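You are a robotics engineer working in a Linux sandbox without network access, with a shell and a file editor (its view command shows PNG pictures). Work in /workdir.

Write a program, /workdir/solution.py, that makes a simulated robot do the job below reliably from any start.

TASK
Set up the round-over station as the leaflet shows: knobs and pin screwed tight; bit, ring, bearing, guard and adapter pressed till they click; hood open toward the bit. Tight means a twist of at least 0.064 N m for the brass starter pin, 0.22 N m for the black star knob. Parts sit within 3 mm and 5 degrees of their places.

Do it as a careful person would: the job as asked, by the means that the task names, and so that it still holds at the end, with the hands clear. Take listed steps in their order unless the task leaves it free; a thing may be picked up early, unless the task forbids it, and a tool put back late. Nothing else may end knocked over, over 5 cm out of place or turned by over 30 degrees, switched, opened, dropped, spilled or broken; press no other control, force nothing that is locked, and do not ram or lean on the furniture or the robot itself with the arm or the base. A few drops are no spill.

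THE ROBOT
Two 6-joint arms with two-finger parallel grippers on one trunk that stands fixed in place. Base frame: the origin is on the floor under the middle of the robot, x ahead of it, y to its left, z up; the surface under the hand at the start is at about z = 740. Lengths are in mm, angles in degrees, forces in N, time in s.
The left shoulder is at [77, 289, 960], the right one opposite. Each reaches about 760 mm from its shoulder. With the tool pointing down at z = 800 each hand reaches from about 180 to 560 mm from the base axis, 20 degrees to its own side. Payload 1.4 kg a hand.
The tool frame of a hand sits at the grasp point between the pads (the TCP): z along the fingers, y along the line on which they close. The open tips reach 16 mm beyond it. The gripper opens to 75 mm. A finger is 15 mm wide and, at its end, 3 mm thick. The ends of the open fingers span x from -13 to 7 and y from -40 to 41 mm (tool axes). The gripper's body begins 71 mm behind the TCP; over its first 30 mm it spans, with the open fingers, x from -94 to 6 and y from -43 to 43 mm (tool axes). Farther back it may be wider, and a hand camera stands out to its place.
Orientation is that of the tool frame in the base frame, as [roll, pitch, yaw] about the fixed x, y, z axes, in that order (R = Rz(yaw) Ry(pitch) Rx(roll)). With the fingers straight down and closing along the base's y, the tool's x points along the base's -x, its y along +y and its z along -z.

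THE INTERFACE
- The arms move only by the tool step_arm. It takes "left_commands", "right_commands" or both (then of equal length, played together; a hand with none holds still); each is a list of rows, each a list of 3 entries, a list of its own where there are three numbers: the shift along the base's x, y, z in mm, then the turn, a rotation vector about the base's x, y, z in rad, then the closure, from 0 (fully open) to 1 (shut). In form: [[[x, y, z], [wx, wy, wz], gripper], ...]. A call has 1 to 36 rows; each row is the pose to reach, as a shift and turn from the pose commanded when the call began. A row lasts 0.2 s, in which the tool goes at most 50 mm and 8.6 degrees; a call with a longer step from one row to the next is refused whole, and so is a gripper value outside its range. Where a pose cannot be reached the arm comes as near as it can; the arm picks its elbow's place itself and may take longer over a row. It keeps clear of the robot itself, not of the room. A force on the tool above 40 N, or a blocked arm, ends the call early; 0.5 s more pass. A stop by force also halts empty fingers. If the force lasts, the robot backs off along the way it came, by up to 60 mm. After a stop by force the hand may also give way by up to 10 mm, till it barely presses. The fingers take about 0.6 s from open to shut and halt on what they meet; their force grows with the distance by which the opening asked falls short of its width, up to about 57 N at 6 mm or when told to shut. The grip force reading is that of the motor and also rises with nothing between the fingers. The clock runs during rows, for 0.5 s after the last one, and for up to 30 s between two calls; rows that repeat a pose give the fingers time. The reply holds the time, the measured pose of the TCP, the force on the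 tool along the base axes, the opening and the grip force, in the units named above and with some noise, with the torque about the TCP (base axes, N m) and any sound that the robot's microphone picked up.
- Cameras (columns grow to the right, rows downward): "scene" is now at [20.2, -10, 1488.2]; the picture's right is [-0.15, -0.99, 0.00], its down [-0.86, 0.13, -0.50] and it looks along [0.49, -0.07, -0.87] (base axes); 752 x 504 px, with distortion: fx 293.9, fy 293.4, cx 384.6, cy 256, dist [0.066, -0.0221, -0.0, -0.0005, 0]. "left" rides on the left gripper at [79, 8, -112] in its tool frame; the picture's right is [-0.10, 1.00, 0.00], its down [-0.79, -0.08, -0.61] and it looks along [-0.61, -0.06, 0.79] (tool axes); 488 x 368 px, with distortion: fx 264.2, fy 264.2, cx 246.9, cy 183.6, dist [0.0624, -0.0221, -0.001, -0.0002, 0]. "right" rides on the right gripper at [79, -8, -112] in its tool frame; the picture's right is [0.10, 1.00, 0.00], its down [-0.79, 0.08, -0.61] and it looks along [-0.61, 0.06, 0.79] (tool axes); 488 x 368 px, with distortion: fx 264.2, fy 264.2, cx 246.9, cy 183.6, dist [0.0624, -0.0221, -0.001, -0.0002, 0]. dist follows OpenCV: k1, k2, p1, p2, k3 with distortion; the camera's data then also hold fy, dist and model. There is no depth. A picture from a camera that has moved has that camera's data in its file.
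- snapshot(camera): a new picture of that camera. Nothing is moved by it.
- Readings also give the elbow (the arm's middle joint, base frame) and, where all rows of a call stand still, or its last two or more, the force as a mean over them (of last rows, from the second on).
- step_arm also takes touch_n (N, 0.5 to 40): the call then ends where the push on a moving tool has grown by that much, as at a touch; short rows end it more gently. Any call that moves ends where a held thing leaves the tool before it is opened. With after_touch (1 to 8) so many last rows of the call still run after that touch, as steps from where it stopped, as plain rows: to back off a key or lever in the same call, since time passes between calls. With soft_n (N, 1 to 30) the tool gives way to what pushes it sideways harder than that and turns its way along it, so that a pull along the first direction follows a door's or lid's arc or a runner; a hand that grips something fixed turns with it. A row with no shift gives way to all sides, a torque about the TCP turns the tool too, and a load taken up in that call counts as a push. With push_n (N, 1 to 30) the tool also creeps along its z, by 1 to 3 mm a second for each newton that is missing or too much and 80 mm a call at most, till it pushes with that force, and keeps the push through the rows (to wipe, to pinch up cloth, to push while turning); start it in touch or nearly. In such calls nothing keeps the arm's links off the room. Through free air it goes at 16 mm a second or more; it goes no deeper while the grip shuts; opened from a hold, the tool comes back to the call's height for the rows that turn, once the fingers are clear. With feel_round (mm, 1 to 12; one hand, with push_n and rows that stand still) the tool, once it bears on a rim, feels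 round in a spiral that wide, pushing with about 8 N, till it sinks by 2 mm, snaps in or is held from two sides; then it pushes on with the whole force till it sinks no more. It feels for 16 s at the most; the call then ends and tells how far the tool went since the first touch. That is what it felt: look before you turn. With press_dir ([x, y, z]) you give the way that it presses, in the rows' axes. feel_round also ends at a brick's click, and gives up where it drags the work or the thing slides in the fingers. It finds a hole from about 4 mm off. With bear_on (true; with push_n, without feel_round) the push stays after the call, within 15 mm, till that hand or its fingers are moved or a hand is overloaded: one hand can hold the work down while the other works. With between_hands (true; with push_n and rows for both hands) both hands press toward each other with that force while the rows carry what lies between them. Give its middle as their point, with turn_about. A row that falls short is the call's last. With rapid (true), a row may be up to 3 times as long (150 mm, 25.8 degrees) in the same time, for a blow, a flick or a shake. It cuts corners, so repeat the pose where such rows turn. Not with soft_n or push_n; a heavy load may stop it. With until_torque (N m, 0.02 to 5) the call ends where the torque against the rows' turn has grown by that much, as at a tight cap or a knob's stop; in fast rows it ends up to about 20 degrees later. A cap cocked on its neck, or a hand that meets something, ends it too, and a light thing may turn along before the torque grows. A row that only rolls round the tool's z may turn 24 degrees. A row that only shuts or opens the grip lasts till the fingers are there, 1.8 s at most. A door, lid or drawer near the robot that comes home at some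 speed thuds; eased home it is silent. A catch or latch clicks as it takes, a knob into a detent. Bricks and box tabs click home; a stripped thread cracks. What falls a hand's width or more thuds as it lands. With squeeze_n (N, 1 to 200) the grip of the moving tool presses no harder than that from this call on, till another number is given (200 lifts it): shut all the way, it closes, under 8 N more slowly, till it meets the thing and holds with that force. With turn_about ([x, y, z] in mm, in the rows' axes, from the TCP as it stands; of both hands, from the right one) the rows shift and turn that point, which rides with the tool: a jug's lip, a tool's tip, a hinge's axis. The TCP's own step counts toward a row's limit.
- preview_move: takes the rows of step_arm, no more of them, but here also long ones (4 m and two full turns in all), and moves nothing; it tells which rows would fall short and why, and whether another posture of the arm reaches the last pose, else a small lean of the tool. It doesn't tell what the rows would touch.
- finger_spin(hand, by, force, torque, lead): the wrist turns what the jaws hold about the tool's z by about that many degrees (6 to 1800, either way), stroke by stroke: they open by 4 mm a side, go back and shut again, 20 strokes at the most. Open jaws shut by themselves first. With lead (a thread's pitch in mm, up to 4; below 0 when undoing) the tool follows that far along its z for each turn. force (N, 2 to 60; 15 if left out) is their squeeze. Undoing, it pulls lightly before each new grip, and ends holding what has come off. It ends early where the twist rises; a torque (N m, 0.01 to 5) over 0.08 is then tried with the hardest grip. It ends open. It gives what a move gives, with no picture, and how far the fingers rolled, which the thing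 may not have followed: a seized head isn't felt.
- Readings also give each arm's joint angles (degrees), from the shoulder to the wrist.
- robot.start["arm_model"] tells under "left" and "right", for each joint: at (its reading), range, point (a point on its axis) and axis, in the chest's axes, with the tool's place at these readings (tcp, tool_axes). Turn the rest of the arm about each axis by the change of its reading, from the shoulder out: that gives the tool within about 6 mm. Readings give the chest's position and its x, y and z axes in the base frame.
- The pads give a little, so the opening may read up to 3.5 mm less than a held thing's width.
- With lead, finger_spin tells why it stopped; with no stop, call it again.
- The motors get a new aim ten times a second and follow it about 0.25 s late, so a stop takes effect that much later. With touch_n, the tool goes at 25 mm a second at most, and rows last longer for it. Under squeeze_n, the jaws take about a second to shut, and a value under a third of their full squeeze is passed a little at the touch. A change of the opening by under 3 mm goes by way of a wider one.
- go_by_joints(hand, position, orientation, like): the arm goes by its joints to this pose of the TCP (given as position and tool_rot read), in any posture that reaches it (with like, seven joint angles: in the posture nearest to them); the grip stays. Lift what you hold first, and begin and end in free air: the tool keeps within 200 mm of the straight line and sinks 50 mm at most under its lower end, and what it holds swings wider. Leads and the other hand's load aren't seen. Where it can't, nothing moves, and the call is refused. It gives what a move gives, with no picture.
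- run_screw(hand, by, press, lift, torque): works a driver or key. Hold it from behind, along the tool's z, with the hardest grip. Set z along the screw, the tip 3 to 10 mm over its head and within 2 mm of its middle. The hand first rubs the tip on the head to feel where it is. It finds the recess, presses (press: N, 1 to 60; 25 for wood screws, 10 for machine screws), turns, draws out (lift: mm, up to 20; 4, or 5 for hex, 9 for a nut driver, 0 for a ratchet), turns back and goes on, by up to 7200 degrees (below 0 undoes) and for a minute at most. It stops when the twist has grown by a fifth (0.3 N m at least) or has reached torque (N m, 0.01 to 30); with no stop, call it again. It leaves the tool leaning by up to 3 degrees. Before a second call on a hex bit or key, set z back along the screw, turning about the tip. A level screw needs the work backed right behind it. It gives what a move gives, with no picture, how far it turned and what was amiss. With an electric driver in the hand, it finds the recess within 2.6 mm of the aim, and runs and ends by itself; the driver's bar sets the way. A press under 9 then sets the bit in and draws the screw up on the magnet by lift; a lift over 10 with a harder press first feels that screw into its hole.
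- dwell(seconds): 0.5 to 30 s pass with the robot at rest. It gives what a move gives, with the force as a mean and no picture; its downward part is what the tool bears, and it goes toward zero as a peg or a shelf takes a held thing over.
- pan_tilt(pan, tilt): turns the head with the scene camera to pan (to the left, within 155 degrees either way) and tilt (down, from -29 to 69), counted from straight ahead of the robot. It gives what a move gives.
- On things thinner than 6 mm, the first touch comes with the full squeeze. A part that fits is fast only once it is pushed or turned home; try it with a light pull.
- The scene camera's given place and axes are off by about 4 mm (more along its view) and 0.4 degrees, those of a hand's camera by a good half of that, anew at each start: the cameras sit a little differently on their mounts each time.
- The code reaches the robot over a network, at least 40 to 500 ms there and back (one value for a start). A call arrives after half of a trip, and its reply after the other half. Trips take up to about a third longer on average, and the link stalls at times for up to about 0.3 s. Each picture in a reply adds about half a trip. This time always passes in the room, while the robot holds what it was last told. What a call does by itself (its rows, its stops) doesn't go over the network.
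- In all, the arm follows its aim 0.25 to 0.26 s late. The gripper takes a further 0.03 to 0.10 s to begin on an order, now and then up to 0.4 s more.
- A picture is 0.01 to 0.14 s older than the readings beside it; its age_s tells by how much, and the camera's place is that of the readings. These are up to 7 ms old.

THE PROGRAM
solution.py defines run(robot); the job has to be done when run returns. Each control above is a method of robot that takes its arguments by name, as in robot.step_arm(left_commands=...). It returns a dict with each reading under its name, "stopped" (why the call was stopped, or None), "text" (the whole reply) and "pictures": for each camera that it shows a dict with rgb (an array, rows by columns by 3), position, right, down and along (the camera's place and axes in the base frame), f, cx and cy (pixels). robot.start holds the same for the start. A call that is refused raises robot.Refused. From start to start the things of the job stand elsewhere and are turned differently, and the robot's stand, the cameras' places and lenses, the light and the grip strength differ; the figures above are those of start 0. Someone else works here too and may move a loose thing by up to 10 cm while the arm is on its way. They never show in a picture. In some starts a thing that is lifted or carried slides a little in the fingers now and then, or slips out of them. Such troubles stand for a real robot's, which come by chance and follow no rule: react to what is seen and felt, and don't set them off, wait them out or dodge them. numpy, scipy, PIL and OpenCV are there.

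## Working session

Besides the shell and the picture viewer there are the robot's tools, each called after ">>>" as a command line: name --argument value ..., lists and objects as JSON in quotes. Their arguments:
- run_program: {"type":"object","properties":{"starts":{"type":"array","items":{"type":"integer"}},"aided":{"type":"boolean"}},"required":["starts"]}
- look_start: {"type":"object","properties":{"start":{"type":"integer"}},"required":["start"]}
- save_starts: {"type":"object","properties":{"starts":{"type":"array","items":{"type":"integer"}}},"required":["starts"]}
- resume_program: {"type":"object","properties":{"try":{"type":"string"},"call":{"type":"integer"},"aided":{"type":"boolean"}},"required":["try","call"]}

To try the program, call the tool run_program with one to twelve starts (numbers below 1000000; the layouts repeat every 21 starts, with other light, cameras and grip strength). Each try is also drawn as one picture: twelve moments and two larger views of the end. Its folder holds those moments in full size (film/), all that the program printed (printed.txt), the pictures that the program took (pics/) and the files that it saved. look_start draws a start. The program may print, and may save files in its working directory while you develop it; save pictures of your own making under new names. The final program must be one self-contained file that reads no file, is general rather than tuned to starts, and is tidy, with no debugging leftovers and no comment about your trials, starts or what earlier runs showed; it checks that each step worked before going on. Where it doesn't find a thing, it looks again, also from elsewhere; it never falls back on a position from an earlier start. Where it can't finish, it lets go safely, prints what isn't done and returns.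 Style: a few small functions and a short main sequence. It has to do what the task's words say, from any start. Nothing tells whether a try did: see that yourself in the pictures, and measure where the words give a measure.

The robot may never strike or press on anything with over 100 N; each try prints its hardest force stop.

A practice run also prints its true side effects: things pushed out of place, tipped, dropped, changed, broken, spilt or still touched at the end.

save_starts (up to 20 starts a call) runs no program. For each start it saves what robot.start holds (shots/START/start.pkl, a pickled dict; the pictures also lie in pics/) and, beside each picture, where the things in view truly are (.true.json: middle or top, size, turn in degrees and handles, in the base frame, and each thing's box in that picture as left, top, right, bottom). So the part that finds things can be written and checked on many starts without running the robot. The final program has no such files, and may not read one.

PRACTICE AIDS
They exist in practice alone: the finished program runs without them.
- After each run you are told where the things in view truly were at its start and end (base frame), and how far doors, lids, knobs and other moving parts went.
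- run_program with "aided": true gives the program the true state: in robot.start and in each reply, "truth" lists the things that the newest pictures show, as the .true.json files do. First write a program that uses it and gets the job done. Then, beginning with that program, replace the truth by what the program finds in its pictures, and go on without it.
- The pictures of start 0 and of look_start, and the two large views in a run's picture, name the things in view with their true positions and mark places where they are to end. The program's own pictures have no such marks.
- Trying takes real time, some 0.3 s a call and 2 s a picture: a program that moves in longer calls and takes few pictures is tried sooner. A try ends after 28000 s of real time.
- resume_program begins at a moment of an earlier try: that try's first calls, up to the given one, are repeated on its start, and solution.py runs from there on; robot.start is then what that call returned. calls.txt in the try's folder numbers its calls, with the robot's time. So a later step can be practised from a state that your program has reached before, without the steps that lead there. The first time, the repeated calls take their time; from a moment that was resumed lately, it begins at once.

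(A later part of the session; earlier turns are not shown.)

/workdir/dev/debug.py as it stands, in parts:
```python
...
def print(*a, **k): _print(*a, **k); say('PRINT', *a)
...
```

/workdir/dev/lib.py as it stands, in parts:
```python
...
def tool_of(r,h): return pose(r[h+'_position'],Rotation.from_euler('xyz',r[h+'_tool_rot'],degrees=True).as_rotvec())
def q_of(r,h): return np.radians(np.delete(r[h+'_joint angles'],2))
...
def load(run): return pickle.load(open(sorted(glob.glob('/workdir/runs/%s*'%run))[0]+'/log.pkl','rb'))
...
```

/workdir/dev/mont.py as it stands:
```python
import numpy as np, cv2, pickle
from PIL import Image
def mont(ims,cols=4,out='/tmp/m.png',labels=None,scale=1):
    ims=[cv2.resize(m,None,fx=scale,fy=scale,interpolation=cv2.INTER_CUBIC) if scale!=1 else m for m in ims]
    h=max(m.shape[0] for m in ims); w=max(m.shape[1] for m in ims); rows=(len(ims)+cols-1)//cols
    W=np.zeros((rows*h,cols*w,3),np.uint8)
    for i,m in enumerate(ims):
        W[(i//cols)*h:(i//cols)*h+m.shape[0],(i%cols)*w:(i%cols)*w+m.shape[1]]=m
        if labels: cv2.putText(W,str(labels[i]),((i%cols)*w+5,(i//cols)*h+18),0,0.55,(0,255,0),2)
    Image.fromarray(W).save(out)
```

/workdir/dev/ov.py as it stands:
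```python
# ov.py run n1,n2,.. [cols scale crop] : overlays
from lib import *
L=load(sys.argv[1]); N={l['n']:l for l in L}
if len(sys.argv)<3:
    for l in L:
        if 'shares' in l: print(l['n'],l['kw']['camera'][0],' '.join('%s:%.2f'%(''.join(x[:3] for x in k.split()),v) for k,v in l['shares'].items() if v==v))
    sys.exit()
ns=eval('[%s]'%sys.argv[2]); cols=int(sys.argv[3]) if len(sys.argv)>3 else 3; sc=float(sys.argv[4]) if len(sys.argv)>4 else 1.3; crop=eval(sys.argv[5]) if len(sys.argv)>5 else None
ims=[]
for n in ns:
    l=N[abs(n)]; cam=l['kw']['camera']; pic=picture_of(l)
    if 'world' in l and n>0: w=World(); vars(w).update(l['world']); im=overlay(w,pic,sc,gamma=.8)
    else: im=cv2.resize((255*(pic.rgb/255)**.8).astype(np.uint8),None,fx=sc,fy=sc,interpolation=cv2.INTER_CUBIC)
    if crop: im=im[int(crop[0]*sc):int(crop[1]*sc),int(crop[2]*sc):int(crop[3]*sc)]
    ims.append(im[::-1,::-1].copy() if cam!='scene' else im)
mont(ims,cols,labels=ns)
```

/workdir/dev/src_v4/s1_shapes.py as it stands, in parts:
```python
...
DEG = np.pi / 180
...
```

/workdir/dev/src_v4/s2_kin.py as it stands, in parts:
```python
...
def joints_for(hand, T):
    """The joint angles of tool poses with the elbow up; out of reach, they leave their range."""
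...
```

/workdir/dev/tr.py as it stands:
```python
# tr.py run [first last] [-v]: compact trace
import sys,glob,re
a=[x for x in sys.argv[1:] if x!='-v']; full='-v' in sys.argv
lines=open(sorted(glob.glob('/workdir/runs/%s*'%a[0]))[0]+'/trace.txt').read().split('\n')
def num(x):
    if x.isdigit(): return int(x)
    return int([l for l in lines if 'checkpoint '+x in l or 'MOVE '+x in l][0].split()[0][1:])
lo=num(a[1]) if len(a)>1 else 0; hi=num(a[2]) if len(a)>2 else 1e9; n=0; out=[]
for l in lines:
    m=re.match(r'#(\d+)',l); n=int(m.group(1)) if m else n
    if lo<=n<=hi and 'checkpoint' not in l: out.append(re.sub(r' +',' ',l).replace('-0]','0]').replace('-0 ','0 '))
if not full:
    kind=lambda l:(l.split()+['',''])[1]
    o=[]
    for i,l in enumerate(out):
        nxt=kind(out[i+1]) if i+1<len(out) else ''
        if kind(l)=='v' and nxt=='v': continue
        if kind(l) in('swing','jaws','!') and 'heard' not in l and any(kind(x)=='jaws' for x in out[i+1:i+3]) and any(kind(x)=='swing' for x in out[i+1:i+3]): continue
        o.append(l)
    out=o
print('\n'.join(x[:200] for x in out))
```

```bash
cd /workdir/dev; python3 tr.py 023_start115 176 215 | cut -c1-200 | head -40; for s in 111 113; do echo "=== $s"; python3 tr.py 023_start$s | grep -B9 -A4 "PRINT Trouble" | cut -c1-190; done
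```

```text
#176 look plate 0.82 pin 0.65 (313.7 238.8 757.0 y157.9 t90.1) <320 226 757 y-111 t88>
#180 v [0.2 0.9 -0.4|-0.1 -0.1 0.2] [0 0 14]
#181 look plate nan pin 0.57 (315.3 238.6 746.6 y158.1 t90.0) <322 225 747 y-111 t89>
#181 let_go
#183 jaws 22.3 [0 0 -1]
#183 leave
#185 look plate 0.78 pin 0.64 (315.4 236.9 746.8 y158.5 t89.0) <323 225 747 y-112 t90>
#185 MOVE pin left (304.8 210.1 755.1 y-111.6 t44.0) > plate True (375.0 -87.2 808.8 y-47.6 t45.0)
#187 look plate nan pin 0.57 (315.9 237.5 748.3 y158.5 t89.5) <323 225 747 y-112 t90>
#188 v [-1.4 0.5 22.7|0.0 -0.2 0.1] [0 1 1]
#189 look plate nan pin 0.51 (316.4 238.9 748.6 y158.4 t90.5) <323 225 747 y-112 t90>
#190 v [-0.7 0.3 18.1|1.7 -0.2 -0.7] [-8 -6 28]
#190 PRINT Trouble: the fingers met something beside the pin.
#190 withdraw
#191 jaws 38.1 [-12 -6 30]
#192 MOVE pin left (306.0 212.6 756.5 y-111.6 t40.5) > plate True (374.6 -87.4 808.1 y-47.6 t50.0)
#194 look plate nan pin 0.57 (316.4 238.9 748.8 y158.3 t91.2) <323 225 747 y-112 t90>
#195 v [0.6 -0.2 23.7|-0.1 -0.1 0.1] [-1 1 1]
#196 look plate nan pin 0.55 (316.4 238.9 749.1 y158.2 t91.7) <323 225 747 y-112 t90>
#197 v [0.2 0.9 9.4|0.2 0.5 0.0] [-2 0 11]
#197 PRINT Trouble: the fingers met something beside the pin.
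#197 withdraw
#198 jaws 39.3 [-5 -1 15]
#199 MOVE pin left (306.0 212.4 756.4 y-111.5 t41.7) > plate True (374.6 -87.4 808.1 y-47.6 t50.0)
#201 look plate nan pin 0.53 (316.4 238.8 749.1 y158.2 t91.5) <323 225 747 y-112 t90>
#203 v [0.3 0.9 21.2|0.1 -0.4 0.4] [-1 1 1]
#204 look plate nan pin 0.61 (316.4 238.9 749.1 y158.2 t91.9) <323 225 747 y-112 t90>
#205 v [1.4 1.0 12.0|1.1 -0.2 -0.2] [-3 -1 16]
#205 PRINT Trouble: the fingers met something beside the pin.
#205 withdraw
#206 jaws 39.2 [-6 -3 19]
#207 MOVE pin left (305.9 212.4 756.2 y-111.6 t41.9) > plate True (374.6 -87.4 808.1 y-47.6 t50.0)
#209 look plate nan pin 0.52 (316.4 238.9 749.1 y158.2 t92.0) <323 225 747 y-112 t90>
#211 v [-0.5 1.8 21.7|0.4 -0.2 0.2] [0 1 1]
#212 look plate nan pin 0.55 (316.4 238.9 749.2 y158.1 t92.2) <323 225 747 y-112 t90>
#213 v [-0.5 2.4 13.2|1.6 -0.4 0.0] [-3 -2 19]
#213 PRINT Trouble: the fingers met something beside the pin.
#213 withdraw
#214 jaws 39.0 [-6 -3 20]
#215 MOVE pin left (305.9 212.3 756.2 y-111.6 t42.2) > plate True (374.6 -87.4 808.1 y-47.6 t50.0)
=== 111
#170 look plate 0.83 pin 0.56 (445.9 -139.9 786.3 y-36.2 t1.3) <439 -146 798 y-32 t7>
#173 v [-0.2 2.0 18.1|0.5 -0.2 0.2] [-1 -1 0]
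#174 look plate 0.87 pin 0.58 (440.7 -141.5 797.8 y-36.0 t0.7) <434 -147 809 y-32 t6>
#182 v [5.9 1.0 6.5|0.3 -1.3 -0.1] [-5 -2 11]
#183 look plate 0.82 pin 0.64 (445.4 -141.7 786.4 y-36.3 t4.0) <439 -146 798 y-33 t8>
#185 look plate 0.89 pin 0.63 (439.1 -143.0 795.4 y-36.1 t3.1) <433 -148 807 y-33 t7>
#189 v [-1.6 -1.1 6.6|-0.0 0.2 0.0] [-2 -1 5]
#190 ! stopped stopped in row 4 (right hand): the force on the tool passed its limit 
#190 v [4.6 1.5 7.4|0.5 -1.3 -0.0] [-2 0 5]
#190 PRINT Trouble: the right hand is blocked.
#190 withdraw
#192 v [-0.1 -0.3 -2.6|-0.1 0.2 -0.0] [-7 -3 15]
#193 jaws 29.5 [-1 0 1]
#194 MOVE pin right (438.9 -144.5 814.7 y23.8 t26.2) > plate True (435.1 -145.5 810.1 y23.8 t25.0)
=== 113
#90 leave
#92 look plate 0.86 bearing 0.94 (432.2 -36.9 787.6 y-13.4 t2.0) <440 -30 791 y-12 t0>
#92 MOVE pin right (297.0 194.3 788.4 y61.6 t20.0) > plate True (377.6 -104.3 810.1 y35.8 t20.0)
#97 look plate nan holder 0.75 pin 0.86 (300.4 201.3 758.1 y1.9 t0.1) <307 204 769 y2 t0>
#99 v [-1.4 -1.5 23.6|-0.4 0.2 -0.3] [0 -1 1]
#100 look plate nan holder 0.78 pin 0.84 (300.7 201.9 758.1 y2.0 t0.1) <307 204 769 y2 t0>
#106 v [0.6 1.1 0.5|0.2 -0.1 0.0] [1 2 0]
#107 jaws 12.6 [1 2 0]
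#108 ! right hand o row 9 (row 9: the arm can't take that pose from this posture; short by 5.0 mm and 0.0 degrees)
#108 PRINT Trouble: the pin does not come free.
#108 withdraw
#108 insert
#110 look plate 1.00 holder 0.77 pin 0.71 (297.5 196.6 800.0 y2.0 t1.4) <303 199 811 y2 t1>
#111 ! right hand o row 2 (row 2: the arm can't take that pose from this posture; short by 3.0 mm and 0.0 degrees)
--
#237 leave
#239 look plate 0.90 pin 0.96 (388.7 -94.3 780.0 y-50.7 t0.8) <390 -95 791 y-70 t0>
#239 MOVE fence right (462.7 -392.3 785.6 y-3.1 t10.0) > plate True (456.4 -56.7 825.4 y-89.3 t9.9)
#241 look plate 0.00 fence 0.66 (439.3 -335.9 740.1 y87.1 t0.0) <440 -359 769 y86 t0>
#246 v [2.1 -0.2 22.1|-0.1 -0.4 -0.0] [0 0 0]
#247 look plate nan fence 0.83 (439.5 -333.5 742.7 y87.3 t1.5) <440 -359 769 y86 t0>
#250 v [-0.6 0.8 -0.7|-0.1 0.2 0.2] [-3 0 0]
#251 jaws 17.8 [0 0 2]
#252 ! right hand o row 9 (row 9: joint 4 at its end (1 is at the shoulder); short by 6.0 mm and 0.0 degrees)
#252 PRINT Trouble: the fence does not come free.
#252 withdraw
#252 put_down
#253 ! right hand o row 7 (row 7: joint 4 at its end (1 is at the shoulder); short by 6.0 mm and 0.0 degrees)
#275 v [-9.8 1.1 -55.2|0.5 2.5 0.1] [4 0 9]
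--
#525 MOVE hood right (332.3 -228.6 795.2 y7.6 t15.0) > fence True (492.4 -26.0 835.2 y0.9 t14.9)
#527 look plate 0.83 hood 0.59 (336.9 -228.0 740.1 y7.8 t0.0) <334 -231 767 y8 t0>
#528 v [-1.2 0.1 22.7|-0.1 0.2 -0.3] [0 0 1]
#529 look plate 0.81 hood 0.67 (336.9 -228.0 740.1 y7.9 t0.0) <334 -231 767 y8 t0>
#532 v [-0.2 0.4 0.5|-0.1 -0.0 0.4] [0 0 1]
#533 jaws 30.5 [0 0 5]
#535 look plate 0.83 hood 0.73 (337.7 -227.7 776.1 y9.5 t0.8) <335 -231 803 y8 t0>
#535 insert
#536 ! right hand o row 29 (row 29: the arm can't take that pose from this posture; short by 7.0 mm and 0.0 degrees)
#536 PRINT Trouble: the right hand stopped on its way: out of reach.
#536 withdraw
#536 put_down
#556 v [-0.4 -1.1 -2.4|0.1 0.5 0.2] [0 -2 8]
#557 jaws 47.6 [0 -1 4]
--
#674 look plate 0.74 hood 0.74 (509.1 -26.0 794.7 y0.9 t0.6) <510 -31 822 y0 t1>
#686 v [-1.2 0.8 -1.2|-0.1 0.1 0.3] [-3 -3 12]
#687 look plate 0.74 hood 0.77 (496.6 -25.2 779.9 y1.1 t0.1) <497 -30 807 y0 t1>
#687 let_go
#689 jaws 40.4 [-2 -2 2]
#689 leave
#691 look plate 0.77 hood 0.78 (496.8 -25.7 780.2 y1.2 t0.4) <497 -30 807 y0 t0>
#691 MOVE adapter right (489.8 -213.5 785.3 y96.0 t20.0) > hood True (492.9 -29.0 860.3 y37.0 t20.0)
#694 look plate 0.83 adapter 0.00 (489.3 -208.4 740.0 y0.0 t0.0) <443 -285 762 y3 t0>
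#694 PRINT Trouble: the adapter is not where it should be.
#694 withdraw
#695 jaws 60.2 [-2 0 0]
#696 locate
#698 look plate 0.75 holder nan
```

```bash
cd /workdir/dev; for s in 108 109 111 113 114 115 116 119 120 122 123 124; do python3 - $s <<'E'
import sys,re
L=open('/workdir/runs/023_start%s/trace.txt'%sys.argv[1]).read().split('\n')
c=[(int(l.split()[0][1:]),''.join(x[:3] for x in l.split('checkpoint ')[1].split())) for l in L if 'checkpoint' in l]
end=max(int(l.split()[0][1:]) for l in L if l.startswith('#'))
print(sys.argv[1],' '.join('%s:%d'%(n,b-a) for (a,n),b in zip(c,[x[0] for x in c[1:]]+[end])), 'snaps',sum('snap' in l for l in L),'pops',sum('pop' in l for l in L), [l for l in L if 'END' in l])
E
done
```

```text
108 bit:32 rin:68 bea:23 pin:103 fen:79 snaps 3 pops 0 ['#309 END cpu 300']
109 bit:35 rin:29 bea:27 pin:94 fen:59 lefkno:96 rigkno:109 hoo:65 ada:27 rigfea:35 leffea:29 gua:34 snaps 5 pops 0 ['#643 END cpu 177']
111 bit:53 rin:35 bea:34 pin:155 fen:32 lefkno:113 rigkno:99 hoo:107 ada:31 rigfea:64 leffea:65 gua:40 snaps 5 pops 0 ['#832 END cpu 316']
113 bit:30 rin:31 bea:27 pin:147 fen:79 lefkno:97 rigkno:106 hoo:170 ada:36 rigfea:59 leffea:26 gua:28 snaps 5 pops 0 ['#840 END cpu 346']
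114 bit:36 rin:29 bea:33 pin:100 fen:62 lefkno:103 rigkno:108 hoo:46 ada:32 rigfea:38 leffea:35 gua:28 snaps 5 pops 0 ['#654 END cpu 172']
115 bit:29 rin:28 bea:27 pin:161 snaps 2 pops 0 ['#249 END cpu 138']
116 bit:36 rin:26 bea:27 pin:98 fen:58 lefkno:96 rigkno:99 hoo:43 ada:34 rigfea:45 leffea:75 gua:42 snaps 6 pops 1 ['#683 END cpu 251']
119 bit:37 rin:32 bea:29 pin:164 fen:59 lefkno:95 rigkno:107 hoo:312 ada:32 rigfea:437 leffea:192 gua:28 snaps 5 pops 0 ['#1528 END cpu 443']
120 bit:36 rin:29 bea:54 pin:116 fen:41 lefkno:108 rigkno:98 hoo:34 ada:30 rigfea:29 leffea:53 gua:26 snaps 5 pops 0 ['#658 END cpu 199']
122 bit:51 rin:44 bea:29 pin:95 fen:209 lefkno:114 rigkno:318 hoo:95 ada:30 rigfea:72 leffea:28 gua:27 snaps 5 pops 0 ['#1116 END cpu 492']
123 bit:105 rin:42 bea:28 pin:401 fen:86 lefkno:96 rigkno:102 hoo:35 ada:27 rigfea:36 leffea:39 gua:37 snaps 5 pops 0 ['#1037 END cpu 490']
124 bit:37 rin:28 bea:25 pin:91 fen:76 lefkno:99 rigkno:107 hoo:100 ada:31 rigfea:96 leffea:30 gua:48 snaps 6 pops 1 ['#772 END cpu 233']
```

```bash
cd /workdir/dev; cat > oor.py <<'E'
from lib import *
import re
for run in sorted(glob.glob('/workdir/runs/%s*'%sys.argv[1])):
    L=pickle.load(open(run+'/log.pkl','rb'))
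    for i,l in enumerate(L):
        r=l['reply']
        for k in r:
            if 'out of reach' in k and r[k]:
                h=k.split()[0]; rows=l['kw'][h+'_commands']
                m=re.findall(r'row (\d+): ([^;]*); short by ([\d.]+) mm and ([\d.]+)',str(r[k]))
                q=q_of(r,h)/DEG; T=tool_of(r,h); qi=joints_for(h,T)/DEG
                print(run[-3:],l['n'],h[0],len(rows),m[0][0],m[0][1][:22],m[0][2],'read',q.round().astype(int),'ik',qi.round().astype(int),T[:3,3].round())
E
python3 oor.py 023; python3 - <<'E'
import pickle
d=pickle.load(open('/workdir/shots/0/start.pkl','rb'))
for j in d['arm_model']['right']['joints'] if 'joints' in d['arm_model']['right'] else d['arm_model']['right']: print(j)
E
```

```text
108 269 r 36 14 joint 4 at its end (1  4.0 read [-12   7 101  76  92 -11] ik [-12   7 101  76  92 -11] [ 298. -366.  966.]
108 270 r 27 1 joint 4 at its end (1  6.0 read [-12   7 101  76  92 -11] ik [-12   7 101  76  92 -11] [ 297. -365.  966.]
108 276 r 9 3 joint 4 at its end (1  5.0 read [-12   6 102  87  92 -11] ik [-12   7 102  87  92 -11] [ 248. -353.  982.]
108 291 r 36 14 joint 4 at its end (1  17.0 read [-12   7 102  75  90  -9] ik [-12   7 102  75  90  -9] [ 295. -358.  964.]
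108 292 r 33 1 joint 4 at its end (1  6.0 read [-12   6 102  76  90  -9] ik [-12   6 102  76  90  -9] [ 294. -358.  966.]
108 296 r 9 2 joint 4 at its end (1  5.0 read [-12   6 103  87  90  -9] ik [-12   6 103  87  90  -9] [ 246. -346.  983.]
113 108 r 11 9 the arm can't take tha 5.0 read [63 76 15 69 90 -1] ik [63 77 14 70 90 -1] [317. 196. 833.]
113 111 r 6 2 the arm can't take tha 3.0 read [63 76 15 71 90 -1] ik [63 75 17 70 90 -1] [313. 193. 835.]
113 252 r 11 9 joint 4 at its end (1  6.0 read [-11  70  38  86  92  -9] ik [-11  70  38  86  92  -9] [ 474. -392.  811.]
113 253 r 11 7 joint 4 at its end (1  6.0 read [-12  62  45  85  91  -9] ik [-12  62  45  85  91  -9] [ 460. -397.  843.]
113 536 r 34 29 the arm can't take tha 7.0 read [30 70 16 82 97 28] ik [30 70 16 82 97 28] [508. -37. 883.]
115 105 l 14 8 the arm can't take tha 3.0 read [51 75 18 78 90  3] ik [51 75 17 78 89  3] [ 388. -104.  835.]
122 883 r 14 8 joint 4 at its end (1  2.0 read [ 20  70  22  77  89 109] ik [ 20  70  22  77  89 109] [583. -59. 869.]
123 328 l 9 2 the arm can't take tha 6.0 read [ 50  77  15  82  85 -26] ik [ 50  77  14  83  85 -26] [391. -89. 828.]
at
range
point
axis
slides
tcp
tool_axes
```

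```bash
cd /workdir/dev; python3 tr.py 023_start119 hood adapter | grep -E "search|MOVE|PRINT|locate|put_down|leave|jaws" | cut -c1-250; python3 tr.py 023_start119 hood adapter | sed -n 12,40p | cut -c1-150; python3 - <<'E'
import pickle
d=pickle.load(open('/workdir/shots/0/start.pkl','rb'))
print(d['arm_model']['right']['range'], d['arm_model']['left']['range'])
E
```

```text
#527 locate
#529 search hood True (386.5 -217.9 740.0 y-32.2 t0.0) <392 -221 767 y-32 t0> 119/0.80/0.76/386,-217,y-32,t0 110/0.78/0.75/386,-217,y58,t0 91/0.75/0.76/386,-217,y147,t0
#531 search hood True (386.2 -217.7 740.0 y-32.5 t0.0) <392 -221 767 y-32 t0> 95/0.83/0.74/386,-217,y-32,t0 92/0.82/0.74/386,-217,y147,t0 89/0.79/0.74/386,-217,y57,t0
#531 MOVE hood right (382.4 -215.3 795.2 y-32.5 t15.0) > fence True (486.3 -27.3 835.3 y0.3 t14.9)
#539 jaws 30.6 [-1 0 3]
#688 PRINT Trouble: the hood does not go in.
#688 put_down
#708 jaws 48.5 [0 0 0]
#709 locate
#711 search hood True (309.0 -274.6 740.0 y104.0 t0.0) <315 -277 767 y-77 t0> 100/0.86/0.77/308,-274,y103,t0 95/0.85/0.77/309,-274,y-75,t0 88/0.81/0.76/308,-271,y13,t3
#713 search hood True (309.9 -275.3 740.0 y-76.5 t0.0) <315 -277 767 y-77 t0> 113/0.91/0.68/311,-277,y-77,t1 93/0.82/0.69/309,-275,y11,t0 87/0.82/0.70/309,-275,y103,t0
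#715 search hood True (310.2 -275.6 740.0 y103.6 t0.0) <315 -277 767 y-77 t0> 125/0.88/0.80/308,-276,y103,t0 119/0.86/0.80/310,-275,y-76,t0 104/0.82/0.80/310,-275,y-168,t0
#717 search hood True (310.0 -275.3 740.0 y104.1 t0.0) <315 -277 767 y-77 t0> 85/0.78/0.72/310,-274,y103,t1 78/0.78/0.72/309,-275,y-76,t0 63/0.73/0.72/310,-275,y-170,t0
#717 MOVE hood right (309.9 -281.1 795.3 y89.1 t25.0) > fence True (485.0 -27.1 835.3 y-14.8 t25.1)
#724 jaws 30.6 [-1 0 0]
#837 jaws 40.0 [-1 -1 0]
#837 leave
#839 MOVE adapter right (491.0 -244.7 785.1 y12.0 t15.0) > hood True (486.9 -31.4 860.3 y36.2 t15.1)
#539 jaws 30.6 [-1 0 3]
#541 look plate 0.77 hood 0.79 (386.9 -217.9 776.2 y-31.6 t1.0) <393 -221 803 y-32 t0>
#541 insert
#544 look plate 0.84 hood 0.76 (502.3 -29.4 817.2 y-0.1 t0.4) <509 -32 844 y0 t1>
#545 v [1.1 0.1 16.4|0.0 -0.0 -0.3] [0 0 0]
#546 look plate 0.83 hood 0.72 (505.9 -27.1 796.5 y-0.0 t0.1) <512 -30 823 y0 t1>
#551 v [0.7 -0.0 4.1|0.3 -0.4 0.1] [2 1 7]
#552 look plate 0.81 hood 0.76 (490.4 -27.1 784.3 y0.4 t0.3) <497 -30 811 y0 t2>
#555 v [1.3 0.7 16.2|0.1 -0.1 0.3] [-2 -1 -1]
#556 look plate 0.84 hood 0.74 (505.2 -25.6 796.0 y0.7 t0.1) <512 -28 823 y0 t1>
#563 v [1.4 -0.2 4.4|0.0 -0.4 -0.1] [1 1 9]
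#564 look plate 0.81 hood 0.72 (492.0 -28.0 785.1 y0.2 t0.3) <498 -31 812 y0 t2>
#566 v [-0.1 0.6 14.7|-0.0 0.2 0.2] [-1 0 0]
#567 look plate 0.84 hood 0.78 (504.3 -26.4 794.5 y0.5 t0.2) <511 -29 821 y0 t1>
#574 v [-0.4 -0.5 6.1|-0.1 -0.1 -0.2] [1 1 7]
#575 look plate 0.83 hood 0.75 (490.4 -30.5 786.7 y-0.1 t0.2) <497 -33 814 y0 t1>
#578 v [-1.0 -0.3 13.0|0.0 0.1 0.1] [3 2 0]
#579 look plate 0.81 hood 0.79 (502.3 -27.2 791.7 y0.4 t0.2) <509 -29 818 y0 t1>
#588 v [-0.5 0.3 2.3|0.1 -0.2 -0.1] [-1 0 7]
#589 look plate 0.82 hood 0.74 (490.3 -28.3 784.5 y0.0 t0.3) <497 -31 811 y0 t2>
#592 v [-2.6 -1.1 16.1|-0.0 0.4 0.1] [0 0 0]
#593 look plate 0.84 hood 0.79 (501.1 -27.7 795.8 y0.5 t0.4) <508 -30 823 y0 t1>
#603 v [1.9 -1.2 3.7|-0.5 -0.7 -0.0] [-1 1 11]
#604 look plate 0.83 hood 0.73 (492.2 -28.5 784.7 y0.2 t0.9) <499 -30 812 y0 t2>
#606 v [-3.0 0.0 14.6|-0.1 0.4 0.2] [0 0 0]
#607 look plate 0.82 hood 0.75 (501.6 -28.3 794.0 y0.4 t0.4) <509 -30 821 y0 t1>
#616 v [-0.6 -1.6 3.5|-0.2 -0.0 -0.1] [1 2 10]
#617 look plate 0.80 hood 0.68 (489.9 -28.5 784.2 y0.1 t0.2) <497 -31 811 y0 t2>
#619 look plate 0.83 hood 0.77 (503.8 -27.1 794.7 y0.4 t0.1) <511 -29 822 y0 t2>
[[-148.0, 173.0], [-88.0, 118.0], [0.0, 0.0], [2.0, 175.0], [-88.0, 88.0], [2.0, 178.0], [-118.0, 118.0]] [[-148.0, 173.0], [-88.0, 118.0], [0.0, 0.0], [2.0, 175.0], [-88.0, 88.0], [2.0, 178.0], [-118.0, 118.0]]
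```

```bash
cd /workdir/dev; python3 ov.py 023_start119 "-711,-713,-715,552,564,-552" 3 1.2
```

```text
(no output)
```

View /tmp/m.png

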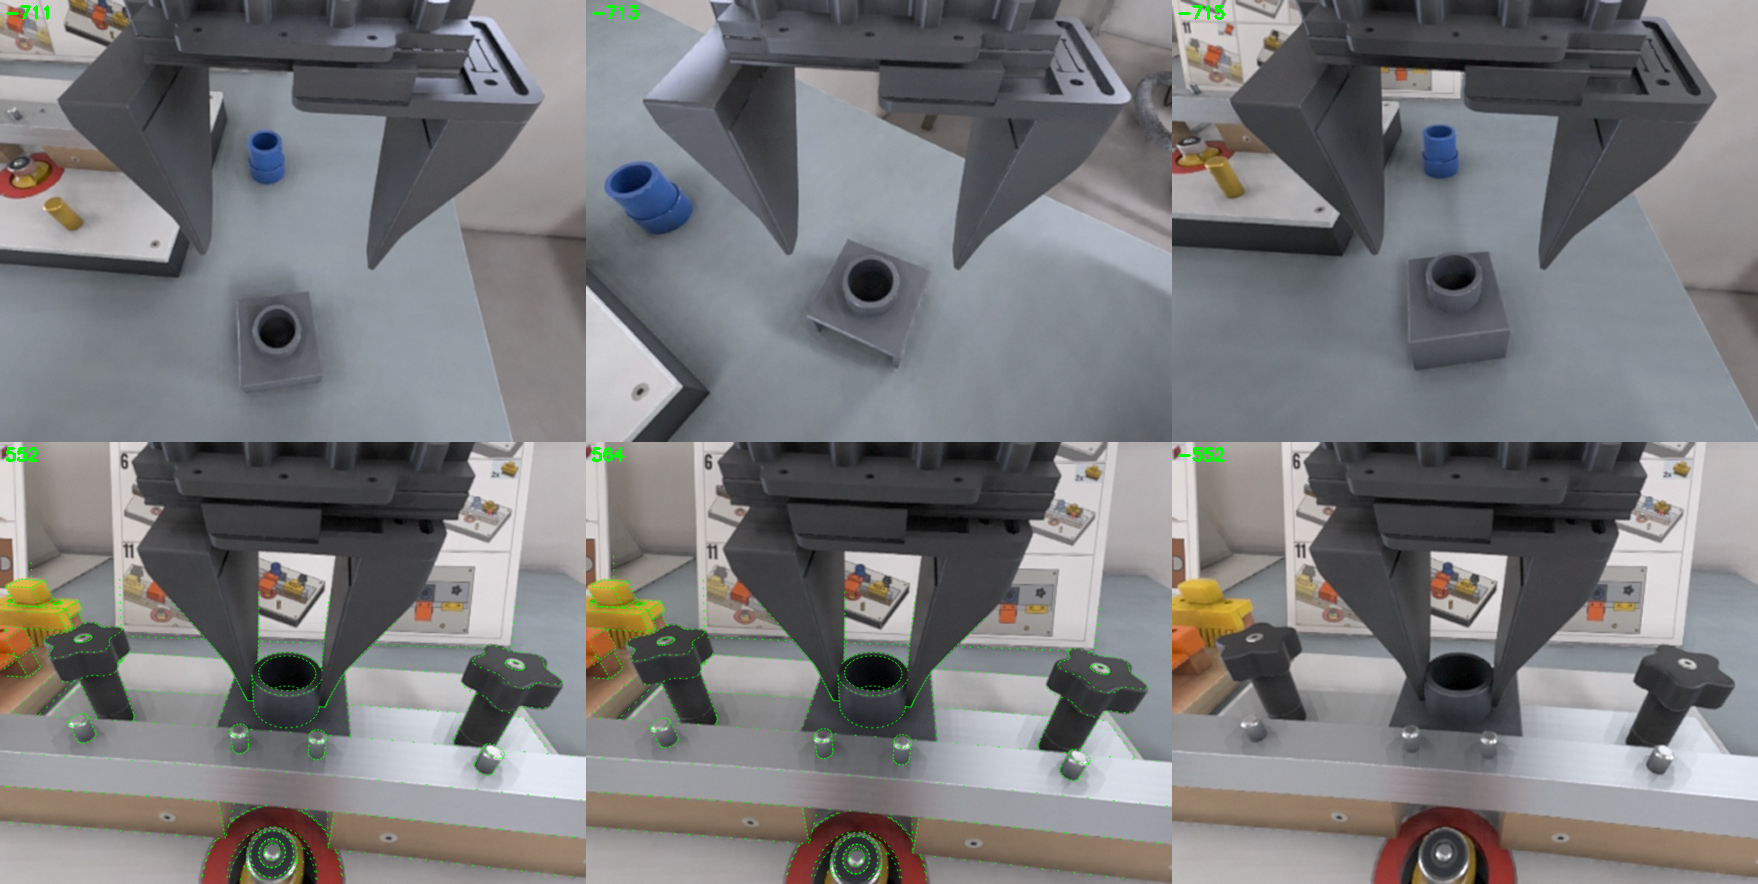

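```bash
cd /workdir/dev; python3 tr.py 023_start119 "right featherboard" 1080 | cut -c1-160 | head -64
```

```text
#871 look plate 0.86 adapter 0.82 (491.2 -28.5 815.3 y23.7 t0.6) <497 -30 839 y35 t1>
#871 MOVE right featherboard left (618.1 209.3 815.7 y-0.0 t40.0) > fence True (446.2 -120.7 859.3 y0.2 t40.1)
#875 look plate nan holder 0.71 right featherboard 0.79 (625.2 209.5 786.2 y-0.0 t0.1) <628 291 786 y0 t0> <628 209 786 y0 t0>
#877 v [0.4 -0.7 20.9|-0.1 -0.3 0.2] [-2 0 0]
#878 look plate nan holder 0.70 right featherboard 0.78 (625.0 209.5 786.2 y0.0 t0.0) <628 291 786 y0 t0> <628 209 786 y0 t0>
#880 v [2.0 -0.7 0.5|-0.1 -0.1 0.2] [-2 1 0]
#881 jaws 23.3 [-1 0 1]
#883 look plate nan right featherboard 0.73 (623.8 209.0 819.5 y0.8 t1.0) <628 291 786 y0 t0> <626 208 817 y0 t0>
#883 insert
#886 look plate 0.78 right featherboard 0.66 (445.8 -118.2 874.5 y0.6 t1.4) <628 291 786 y0 t0> <447 -120 874 y-1 t1>
#887 v [0.7 0.8 18.3|-0.3 -0.0 0.6] [2 -3 0]
#888 look plate 0.67 right featherboard 0.71 (450.0 -120.0 847.5 y0.8 t0.3) <628 291 786 y0 t0> <450 -122 847 y-1 t1>
#894 v [0.6 0.7 5.6|0.1 -0.4 0.3] [-1 0 8]
#895 look plate 0.70 right featherboard 0.73 (454.6 -120.0 836.0 y0.4 t0.4) <628 291 786 y0 t0> <454 -123 837 y-1 t2>
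#897 v [-0.8 2.0 17.4|0.4 0.2 0.0] [2 -3 0]
#898 look plate 0.70 right featherboard 0.70 (448.5 -117.5 846.9 y0.3 t0.5) <628 291 786 y0 t0> <450 -119 847 y-1 t1>
#905 v [0.6 0.5 5.7|-0.0 -0.5 0.3] [-2 1 7]
#906 look plate 0.66 right featherboard 0.70 (454.6 -120.3 836.2 y0.4 t0.6) <628 291 786 y0 t0> <454 -123 837 y-1 t2>
#908 v [-0.8 2.6 17.8|0.6 0.1 0.1] [2 -3 0]
#909 look plate 0.73 right featherboard 0.68 (448.4 -117.1 847.1 y0.4 t0.6) <628 291 786 y0 t0> <450 -119 846 y-1 t1>
#915 v [1.4 -0.5 7.3|0.1 -0.5 -0.1] [-3 1 7]
#916 look plate 0.76 right featherboard 0.71 (453.0 -123.4 838.9 y-0.1 t0.8) <628 291 786 y0 t0> <454 -125 839 y-1 t2>
#921 v [0.0 0.5 18.2|0.0 -0.1 0.1] [0 0 0]
#922 look plate 0.76 right featherboard 0.69 (449.5 -119.6 847.9 y0.4 t0.1) <628 291 786 y0 t0> <451 -121 848 y-1 t1>
#927 v [0.6 0.1 6.0|-0.3 -0.1 0.5] [-2 0 9]
#928 look plate 0.75 right featherboard 0.70 (454.0 -120.4 836.1 y0.7 t0.4) <628 291 786 y0 t0> <455 -122 836 y0 t1>
#930 v [-0.1 -0.1 17.9|-0.2 0.2 0.5] [0 0 -1]
#931 look plate 0.78 right featherboard 0.69 (450.6 -118.4 846.1 y0.7 t0.4) <628 291 786 y0 t0> <452 -120 846 y0 t1>
#939 v [1.9 1.7 4.9|0.2 -0.6 0.6] [-2 0 9]
#940 look plate 0.68 right featherboard 0.67 (455.5 -119.2 835.4 y0.8 t0.8) <628 291 786 y0 t0> <455 -122 837 y0 t2>
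#944 v [-0.1 -0.0 16.2|0.1 -0.1 -0.3] [2 -3 0]
#945 look plate 0.74 right featherboard 0.66 (448.8 -119.7 845.4 y0.0 t0.2) <628 291 786 y0 t0> <450 -121 845 y-1 t1>
#952 v [1.4 0.8 5.4|0.3 -0.9 0.3] [-3 1 10]
#953 look plate 0.80 right featherboard 0.70 (453.2 -121.6 837.9 y0.2 t1.2) <628 291 786 y0 t0> <454 -124 838 y-1 t2>
#955 v [-1.0 0.1 19.7|-0.1 -0.2 -0.3] [0 0 -1]
#956 look plate 0.78 right featherboard 0.79 (449.6 -119.6 846.8 y-1.0 t3.4) <628 291 786 y0 t0> <449 -121 847 y-1 t1>
#965 v [2.7 0.8 -2.4|0.0 -0.6 0.3] [-1 -1 9]
#966 look plate 0.75 right featherboard 0.70 (456.4 -119.6 828.6 y0.4 t0.4) <628 291 786 y0 t0> <455 -122 830 y0 t2>
#968 look plate 0.77 right featherboard 0.73 (448.3 -120.1 845.4 y-0.8 t1.9) <628 291 786 y0 t0> <448 -122 846 y-1 t1>
#980 v [2.4 0.5 -2.5|0.0 -0.7 0.5] [-1 0 9]
#981 look plate 0.72 right featherboard 0.70 (455.9 -119.8 828.9 y0.6 t0.9) <628 291 786 y0 t0> <455 -122 830 y1 t1>
#983 look plate 0.78 right featherboard 0.71 (448.1 -118.5 846.9 y-0.7 t2.0) <628 291 786 y0 t0> <448 -120 847 y-1 t0>
#990 v [0.6 1.0 6.4|0.1 -0.4 0.2] [-1 -2 8]
#991 look plate 0.65 right featherboard 0.73 (454.3 -119.7 837.0 y0.3 t0.6) <628 291 786 y0 t0> <452 -123 839 y0 t1>
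#994 v [0.7 -0.3 18.6|-0.1 -0.7 0.1] [-2 3 -1]
#995 look plate 0.70 right featherboard 0.75 (449.5 -120.9 848.4 y0.2 t0.7) <628 291 786 y0 t0> <448 -123 850 y0 t1>
#1003 v [0.5 1.1 7.0|0.1 -0.2 0.0] [-1 -1 9]
#1004 look plate 0.70 right featherboard 0.71 (453.9 -119.4 837.2 y0.2 t0.3) <628 291 786 y0 t0> <452 -122 839 y0 t2>
#1006 look plate 0.77 right featherboard 0.68 (449.5 -119.7 847.3 y0.1 t0.1) <628 291 786 y0 t0> <450 -122 848 y0 t2>
#1016 v [3.3 1.2 -2.1|0.1 -1.3 0.5] [-1 0 10]
#1017 look plate 0.70 right featherboard 0.69 (456.7 -119.4 828.3 y0.6 t1.3) <628 291 786 y0 t0> <455 -122 830 y1 t0>
#1019 look plate 0.74 right featherboard 0.76 (450.8 -117.9 847.7 y0.4 t0.6) <628 291 786 y0 t0> <451 -120 848 y1 t1>
#1026 v [1.5 -0.1 6.7|-0.2 -0.5 0.2] [-2 -2 10]
#1027 look plate 0.78 right featherboard 0.70 (453.1 -122.5 838.5 y0.3 t0.9) <628 291 786 y0 t0> <453 -125 839 y0 t1>
#1028 PRINT Trouble: the right featherboard does not go in.
#1028 withdraw
#1028 insert
#1031 look plate nan holder 0.68 right featherboard 0.66 (623.0 209.4 829.3 y1.5 t0.6) <628 291 786 y0 t0> <626 208 829 y2 t1>
#1032 v [-0.6 -0.2 23.0|-0.2 0.3 0.9] [0 0 0]
#1033 look plate nan holder 0.72 right featherboard 0.66 (623.4 209.1 808.9 y1.0 t0.4) <628 291 786 y0 t0> <626 208 809 y1 t1>
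#1042 v [3.3 -0.0 -1.2|-0.0 -0.6 0.1] [-4 1 8]
#1043 look plate nan holder 0.66 right featherboard 0.76 (627.6 209.6 785.6 y0.2 t0.6) <628 291 786 y0 t0> <630 209 786 y0 t0>
#1045 v [1.1 0.0 24.3|-0.0 -0.3 0.1] [2 -1 -1]
#1046 look plate nan holder 0.75 right featherboard 0.70 (625.0 210.1 807.8 y0.2 t0.1) <628 291 786 y0 t0> <628 209 808 y0 t1>
```

```bash
cd /workdir/dev; python3 tr.py 023_start122 fence "left knob" | cut -c1-140 | head -62
```

```text
#223 look plate 0.81 pin 0.87 (426.4 -145.6 779.5 y-32.0 t1.3) <440 -145 791 y-16 t0>
#223 MOVE fence right (573.0 -449.0 786.3 y-3.2 t20.0) > table False (399.6 -405.3 786.3 y-18.1 t20.0)
#225 look plate nan fence 0.77 (579.8 -402.0 740.0 y86.2 t0.0) <594 -415 769 y87 t0>
#227 v [0.3 -0.6 21.8|-0.1 -0.0 -0.1] [-1 0 0]
#228 look plate nan fence 0.76 (579.5 -401.9 740.0 y86.1 t0.0) <594 -415 769 y87 t0>
#231 v [0.4 -0.5 -0.0|-0.1 -0.1 -0.1] [0 0 1]
#232 jaws 18.0 [0 0 3]
#234 look plate nan fence 0.83 (573.7 -401.0 766.6 y86.0 t1.3) <588 -414 793 y87 t2>
#234 insert
#236 look plate 0.97 fence 0.83 (414.6 -360.0 773.2 y72.6 t1.1) <426 -376 802 y74 t1>
#239 v [0.8 -0.9 8.8|-0.3 -0.3 -0.3] [0 0 -4]
#240 look plate 0.96 fence 0.86 (420.9 -361.0 748.8 y71.5 t0.5) <431 -377 778 y72 t0>
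#244 v [2.0 -0.9 -1.0|-0.3 -0.1 -0.3] [-2 0 13]
#245 look plate 0.98 fence 0.83 (422.0 -362.2 740.2 y71.6 t0.7) <432 -377 770 y72 t0>
#247 look plate 1.00 fence 0.87 (421.7 -363.3 747.2 y71.7 t1.1) <432 -378 775 y72 t0>
#258 v [0.5 0.0 0.5|0.0 -0.1 -0.1] [-1 0 6]
#259 look plate 0.98 fence 0.81 (420.7 -360.7 742.0 y71.7 t0.3) <432 -376 770 y72 t1>
#261 look plate 0.98 fence 0.83 (421.7 -363.7 749.4 y71.5 t1.3) <432 -378 777 y72 t0>
#271 v [1.8 -1.0 1.3|0.0 -0.4 -0.2] [-3 1 7]
#272 look plate 0.98 fence 0.85 (421.3 -360.7 741.9 y71.7 t0.4) <433 -375 770 y72 t1>
#275 v [0.5 -1.3 9.4|-0.2 0.1 -0.3] [-1 0 -5]
#276 look plate 0.98 fence 0.85 (420.4 -361.4 749.5 y71.6 t0.3) <432 -377 777 y72 t1>
#285 v [2.1 -0.4 1.5|-0.1 -0.3 -0.0] [1 -1 8]
#286 look plate 0.80 fence 0.83 (421.7 -360.2 741.6 y71.8 t0.4) <433 -376 770 y72 t1>
#288 look plate 1.00 fence 0.85 (419.6 -360.1 748.3 y71.8 t0.6) <431 -375 775 y72 t1>
#298 v [1.4 -0.0 0.6|-0.1 -0.4 -0.1] [-2 0 10]
#299 look plate 0.98 fence 0.83 (421.6 -360.3 742.2 y71.7 t0.7) <433 -375 770 y72 t1>
#301 v [-0.6 0.6 10.9|0.3 0.3 -0.1] [0 -1 -5]
#302 look plate 1.00 fence 0.83 (418.6 -359.7 750.0 y71.8 t0.6) <430 -375 777 y72 t1>
#311 v [1.3 -0.9 1.5|-0.2 -0.3 -0.1] [0 0 11]
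#312 look plate 0.98 fence 0.85 (421.2 -360.7 743.0 y71.8 t0.5) <433 -375 770 y72 t1>
#314 v [-0.2 0.3 10.9|0.1 0.1 -0.0] [0 0 -6]
#315 look plate 0.98 fence 0.79 (418.6 -360.1 745.5 y71.7 t0.5) <430 -374 771 y72 t1>
#321 v [1.0 -1.6 2.7|-0.1 -0.2 -0.3] [-1 0 8]
#322 look plate 0.98 fence 0.79 (420.9 -360.9 744.0 y71.7 t0.4) <433 -375 770 y72 t1>
#324 look plate 1.00 fence 0.79 (420.5 -359.7 746.7 y72.0 t0.7) <432 -374 772 y73 t1>
#331 v [0.2 -0.8 2.6|-0.2 0.0 -0.1] [-5 1 13]
#332 look plate 0.98 fence 0.78 (420.2 -360.1 744.2 y71.8 t0.3) <433 -374 770 y73 t1>
#334 look plate 1.00 fence 0.80 (420.5 -359.5 748.3 y72.0 t0.7) <432 -374 773 y73 t1>
#339 v [0.3 -1.6 3.5|-0.2 -0.2 -0.2] [0 0 9]
#340 look plate 0.98 fence 0.77 (419.6 -360.2 744.4 y71.8 t0.4) <432 -374 770 y73 t1>
#342 look plate 0.98 fence 0.79 (418.6 -359.6 750.2 y71.9 t0.6) <430 -374 775 y73 t1>
#349 v [-0.2 -1.4 2.6|-0.2 0.2 -0.1] [-6 2 15]
#350 look plate 0.98 fence 0.79 (420.0 -360.0 744.2 y71.8 t0.2) <432 -374 770 y73 t1>
#353 v [-1.1 -0.9 8.3|-0.2 0.2 -0.1] [-2 0 -4]
#354 look plate 0.82 fence 0.78 (418.9 -361.1 748.2 y71.7 t0.3) <431 -375 773 y72 t1>
#358 v [0.9 -1.3 3.8|-0.3 -0.0 -0.1] [-1 0 10]
#359 look plate 0.98 fence 0.76 (421.0 -360.4 743.9 y71.8 t0.3) <433 -375 770 y72 t1>
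#361 look plate 1.00 fence 0.78 (419.7 -361.4 746.1 y71.8 t0.6) <432 -375 771 y72 t1>
#368 v [0.1 -0.0 2.5|-0.3 -0.1 0.1] [-2 0 15]
#369 look plate 0.82 fence 0.78 (419.8 -359.2 742.7 y72.0 t0.3) <432 -376 770 y72 t1>
#370 PRINT Trouble: the fence does not go in.
#370 withdraw
#370 put_down
#392 v [-1.0 -1.4 -2.9|-0.5 -0.0 -0.1] [-2 -2 7]
#393 jaws 33.9 [-1 -1 2]
#394 locate
#396 look plate 0.83 holder 0.76
#396 search fence True (267.8 -28.3 740.0 y176.6 t0.0) <298 -29 769 y177 t0> 198/0.92/0.38/267,-28,y176,t0 90/0.72/0.36/366,-34,y-3,t0 54/0.
#398 look plate 0.91 holder nan
#398 search fence True (268.0 -28.8 740.1 y176.8 t0.0) <298 -29 769 y177 t0> 126/0.89/0.39/267,-29,y176,t0 33/0.60/0.38/366,-34,y-3,t0 28/0.
#398 MOVE fence right (317.1 -35.0 785.1 y86.8 t0.0) > plate True (493.9 -79.9 824.8 y-90.9 t0.0)
```

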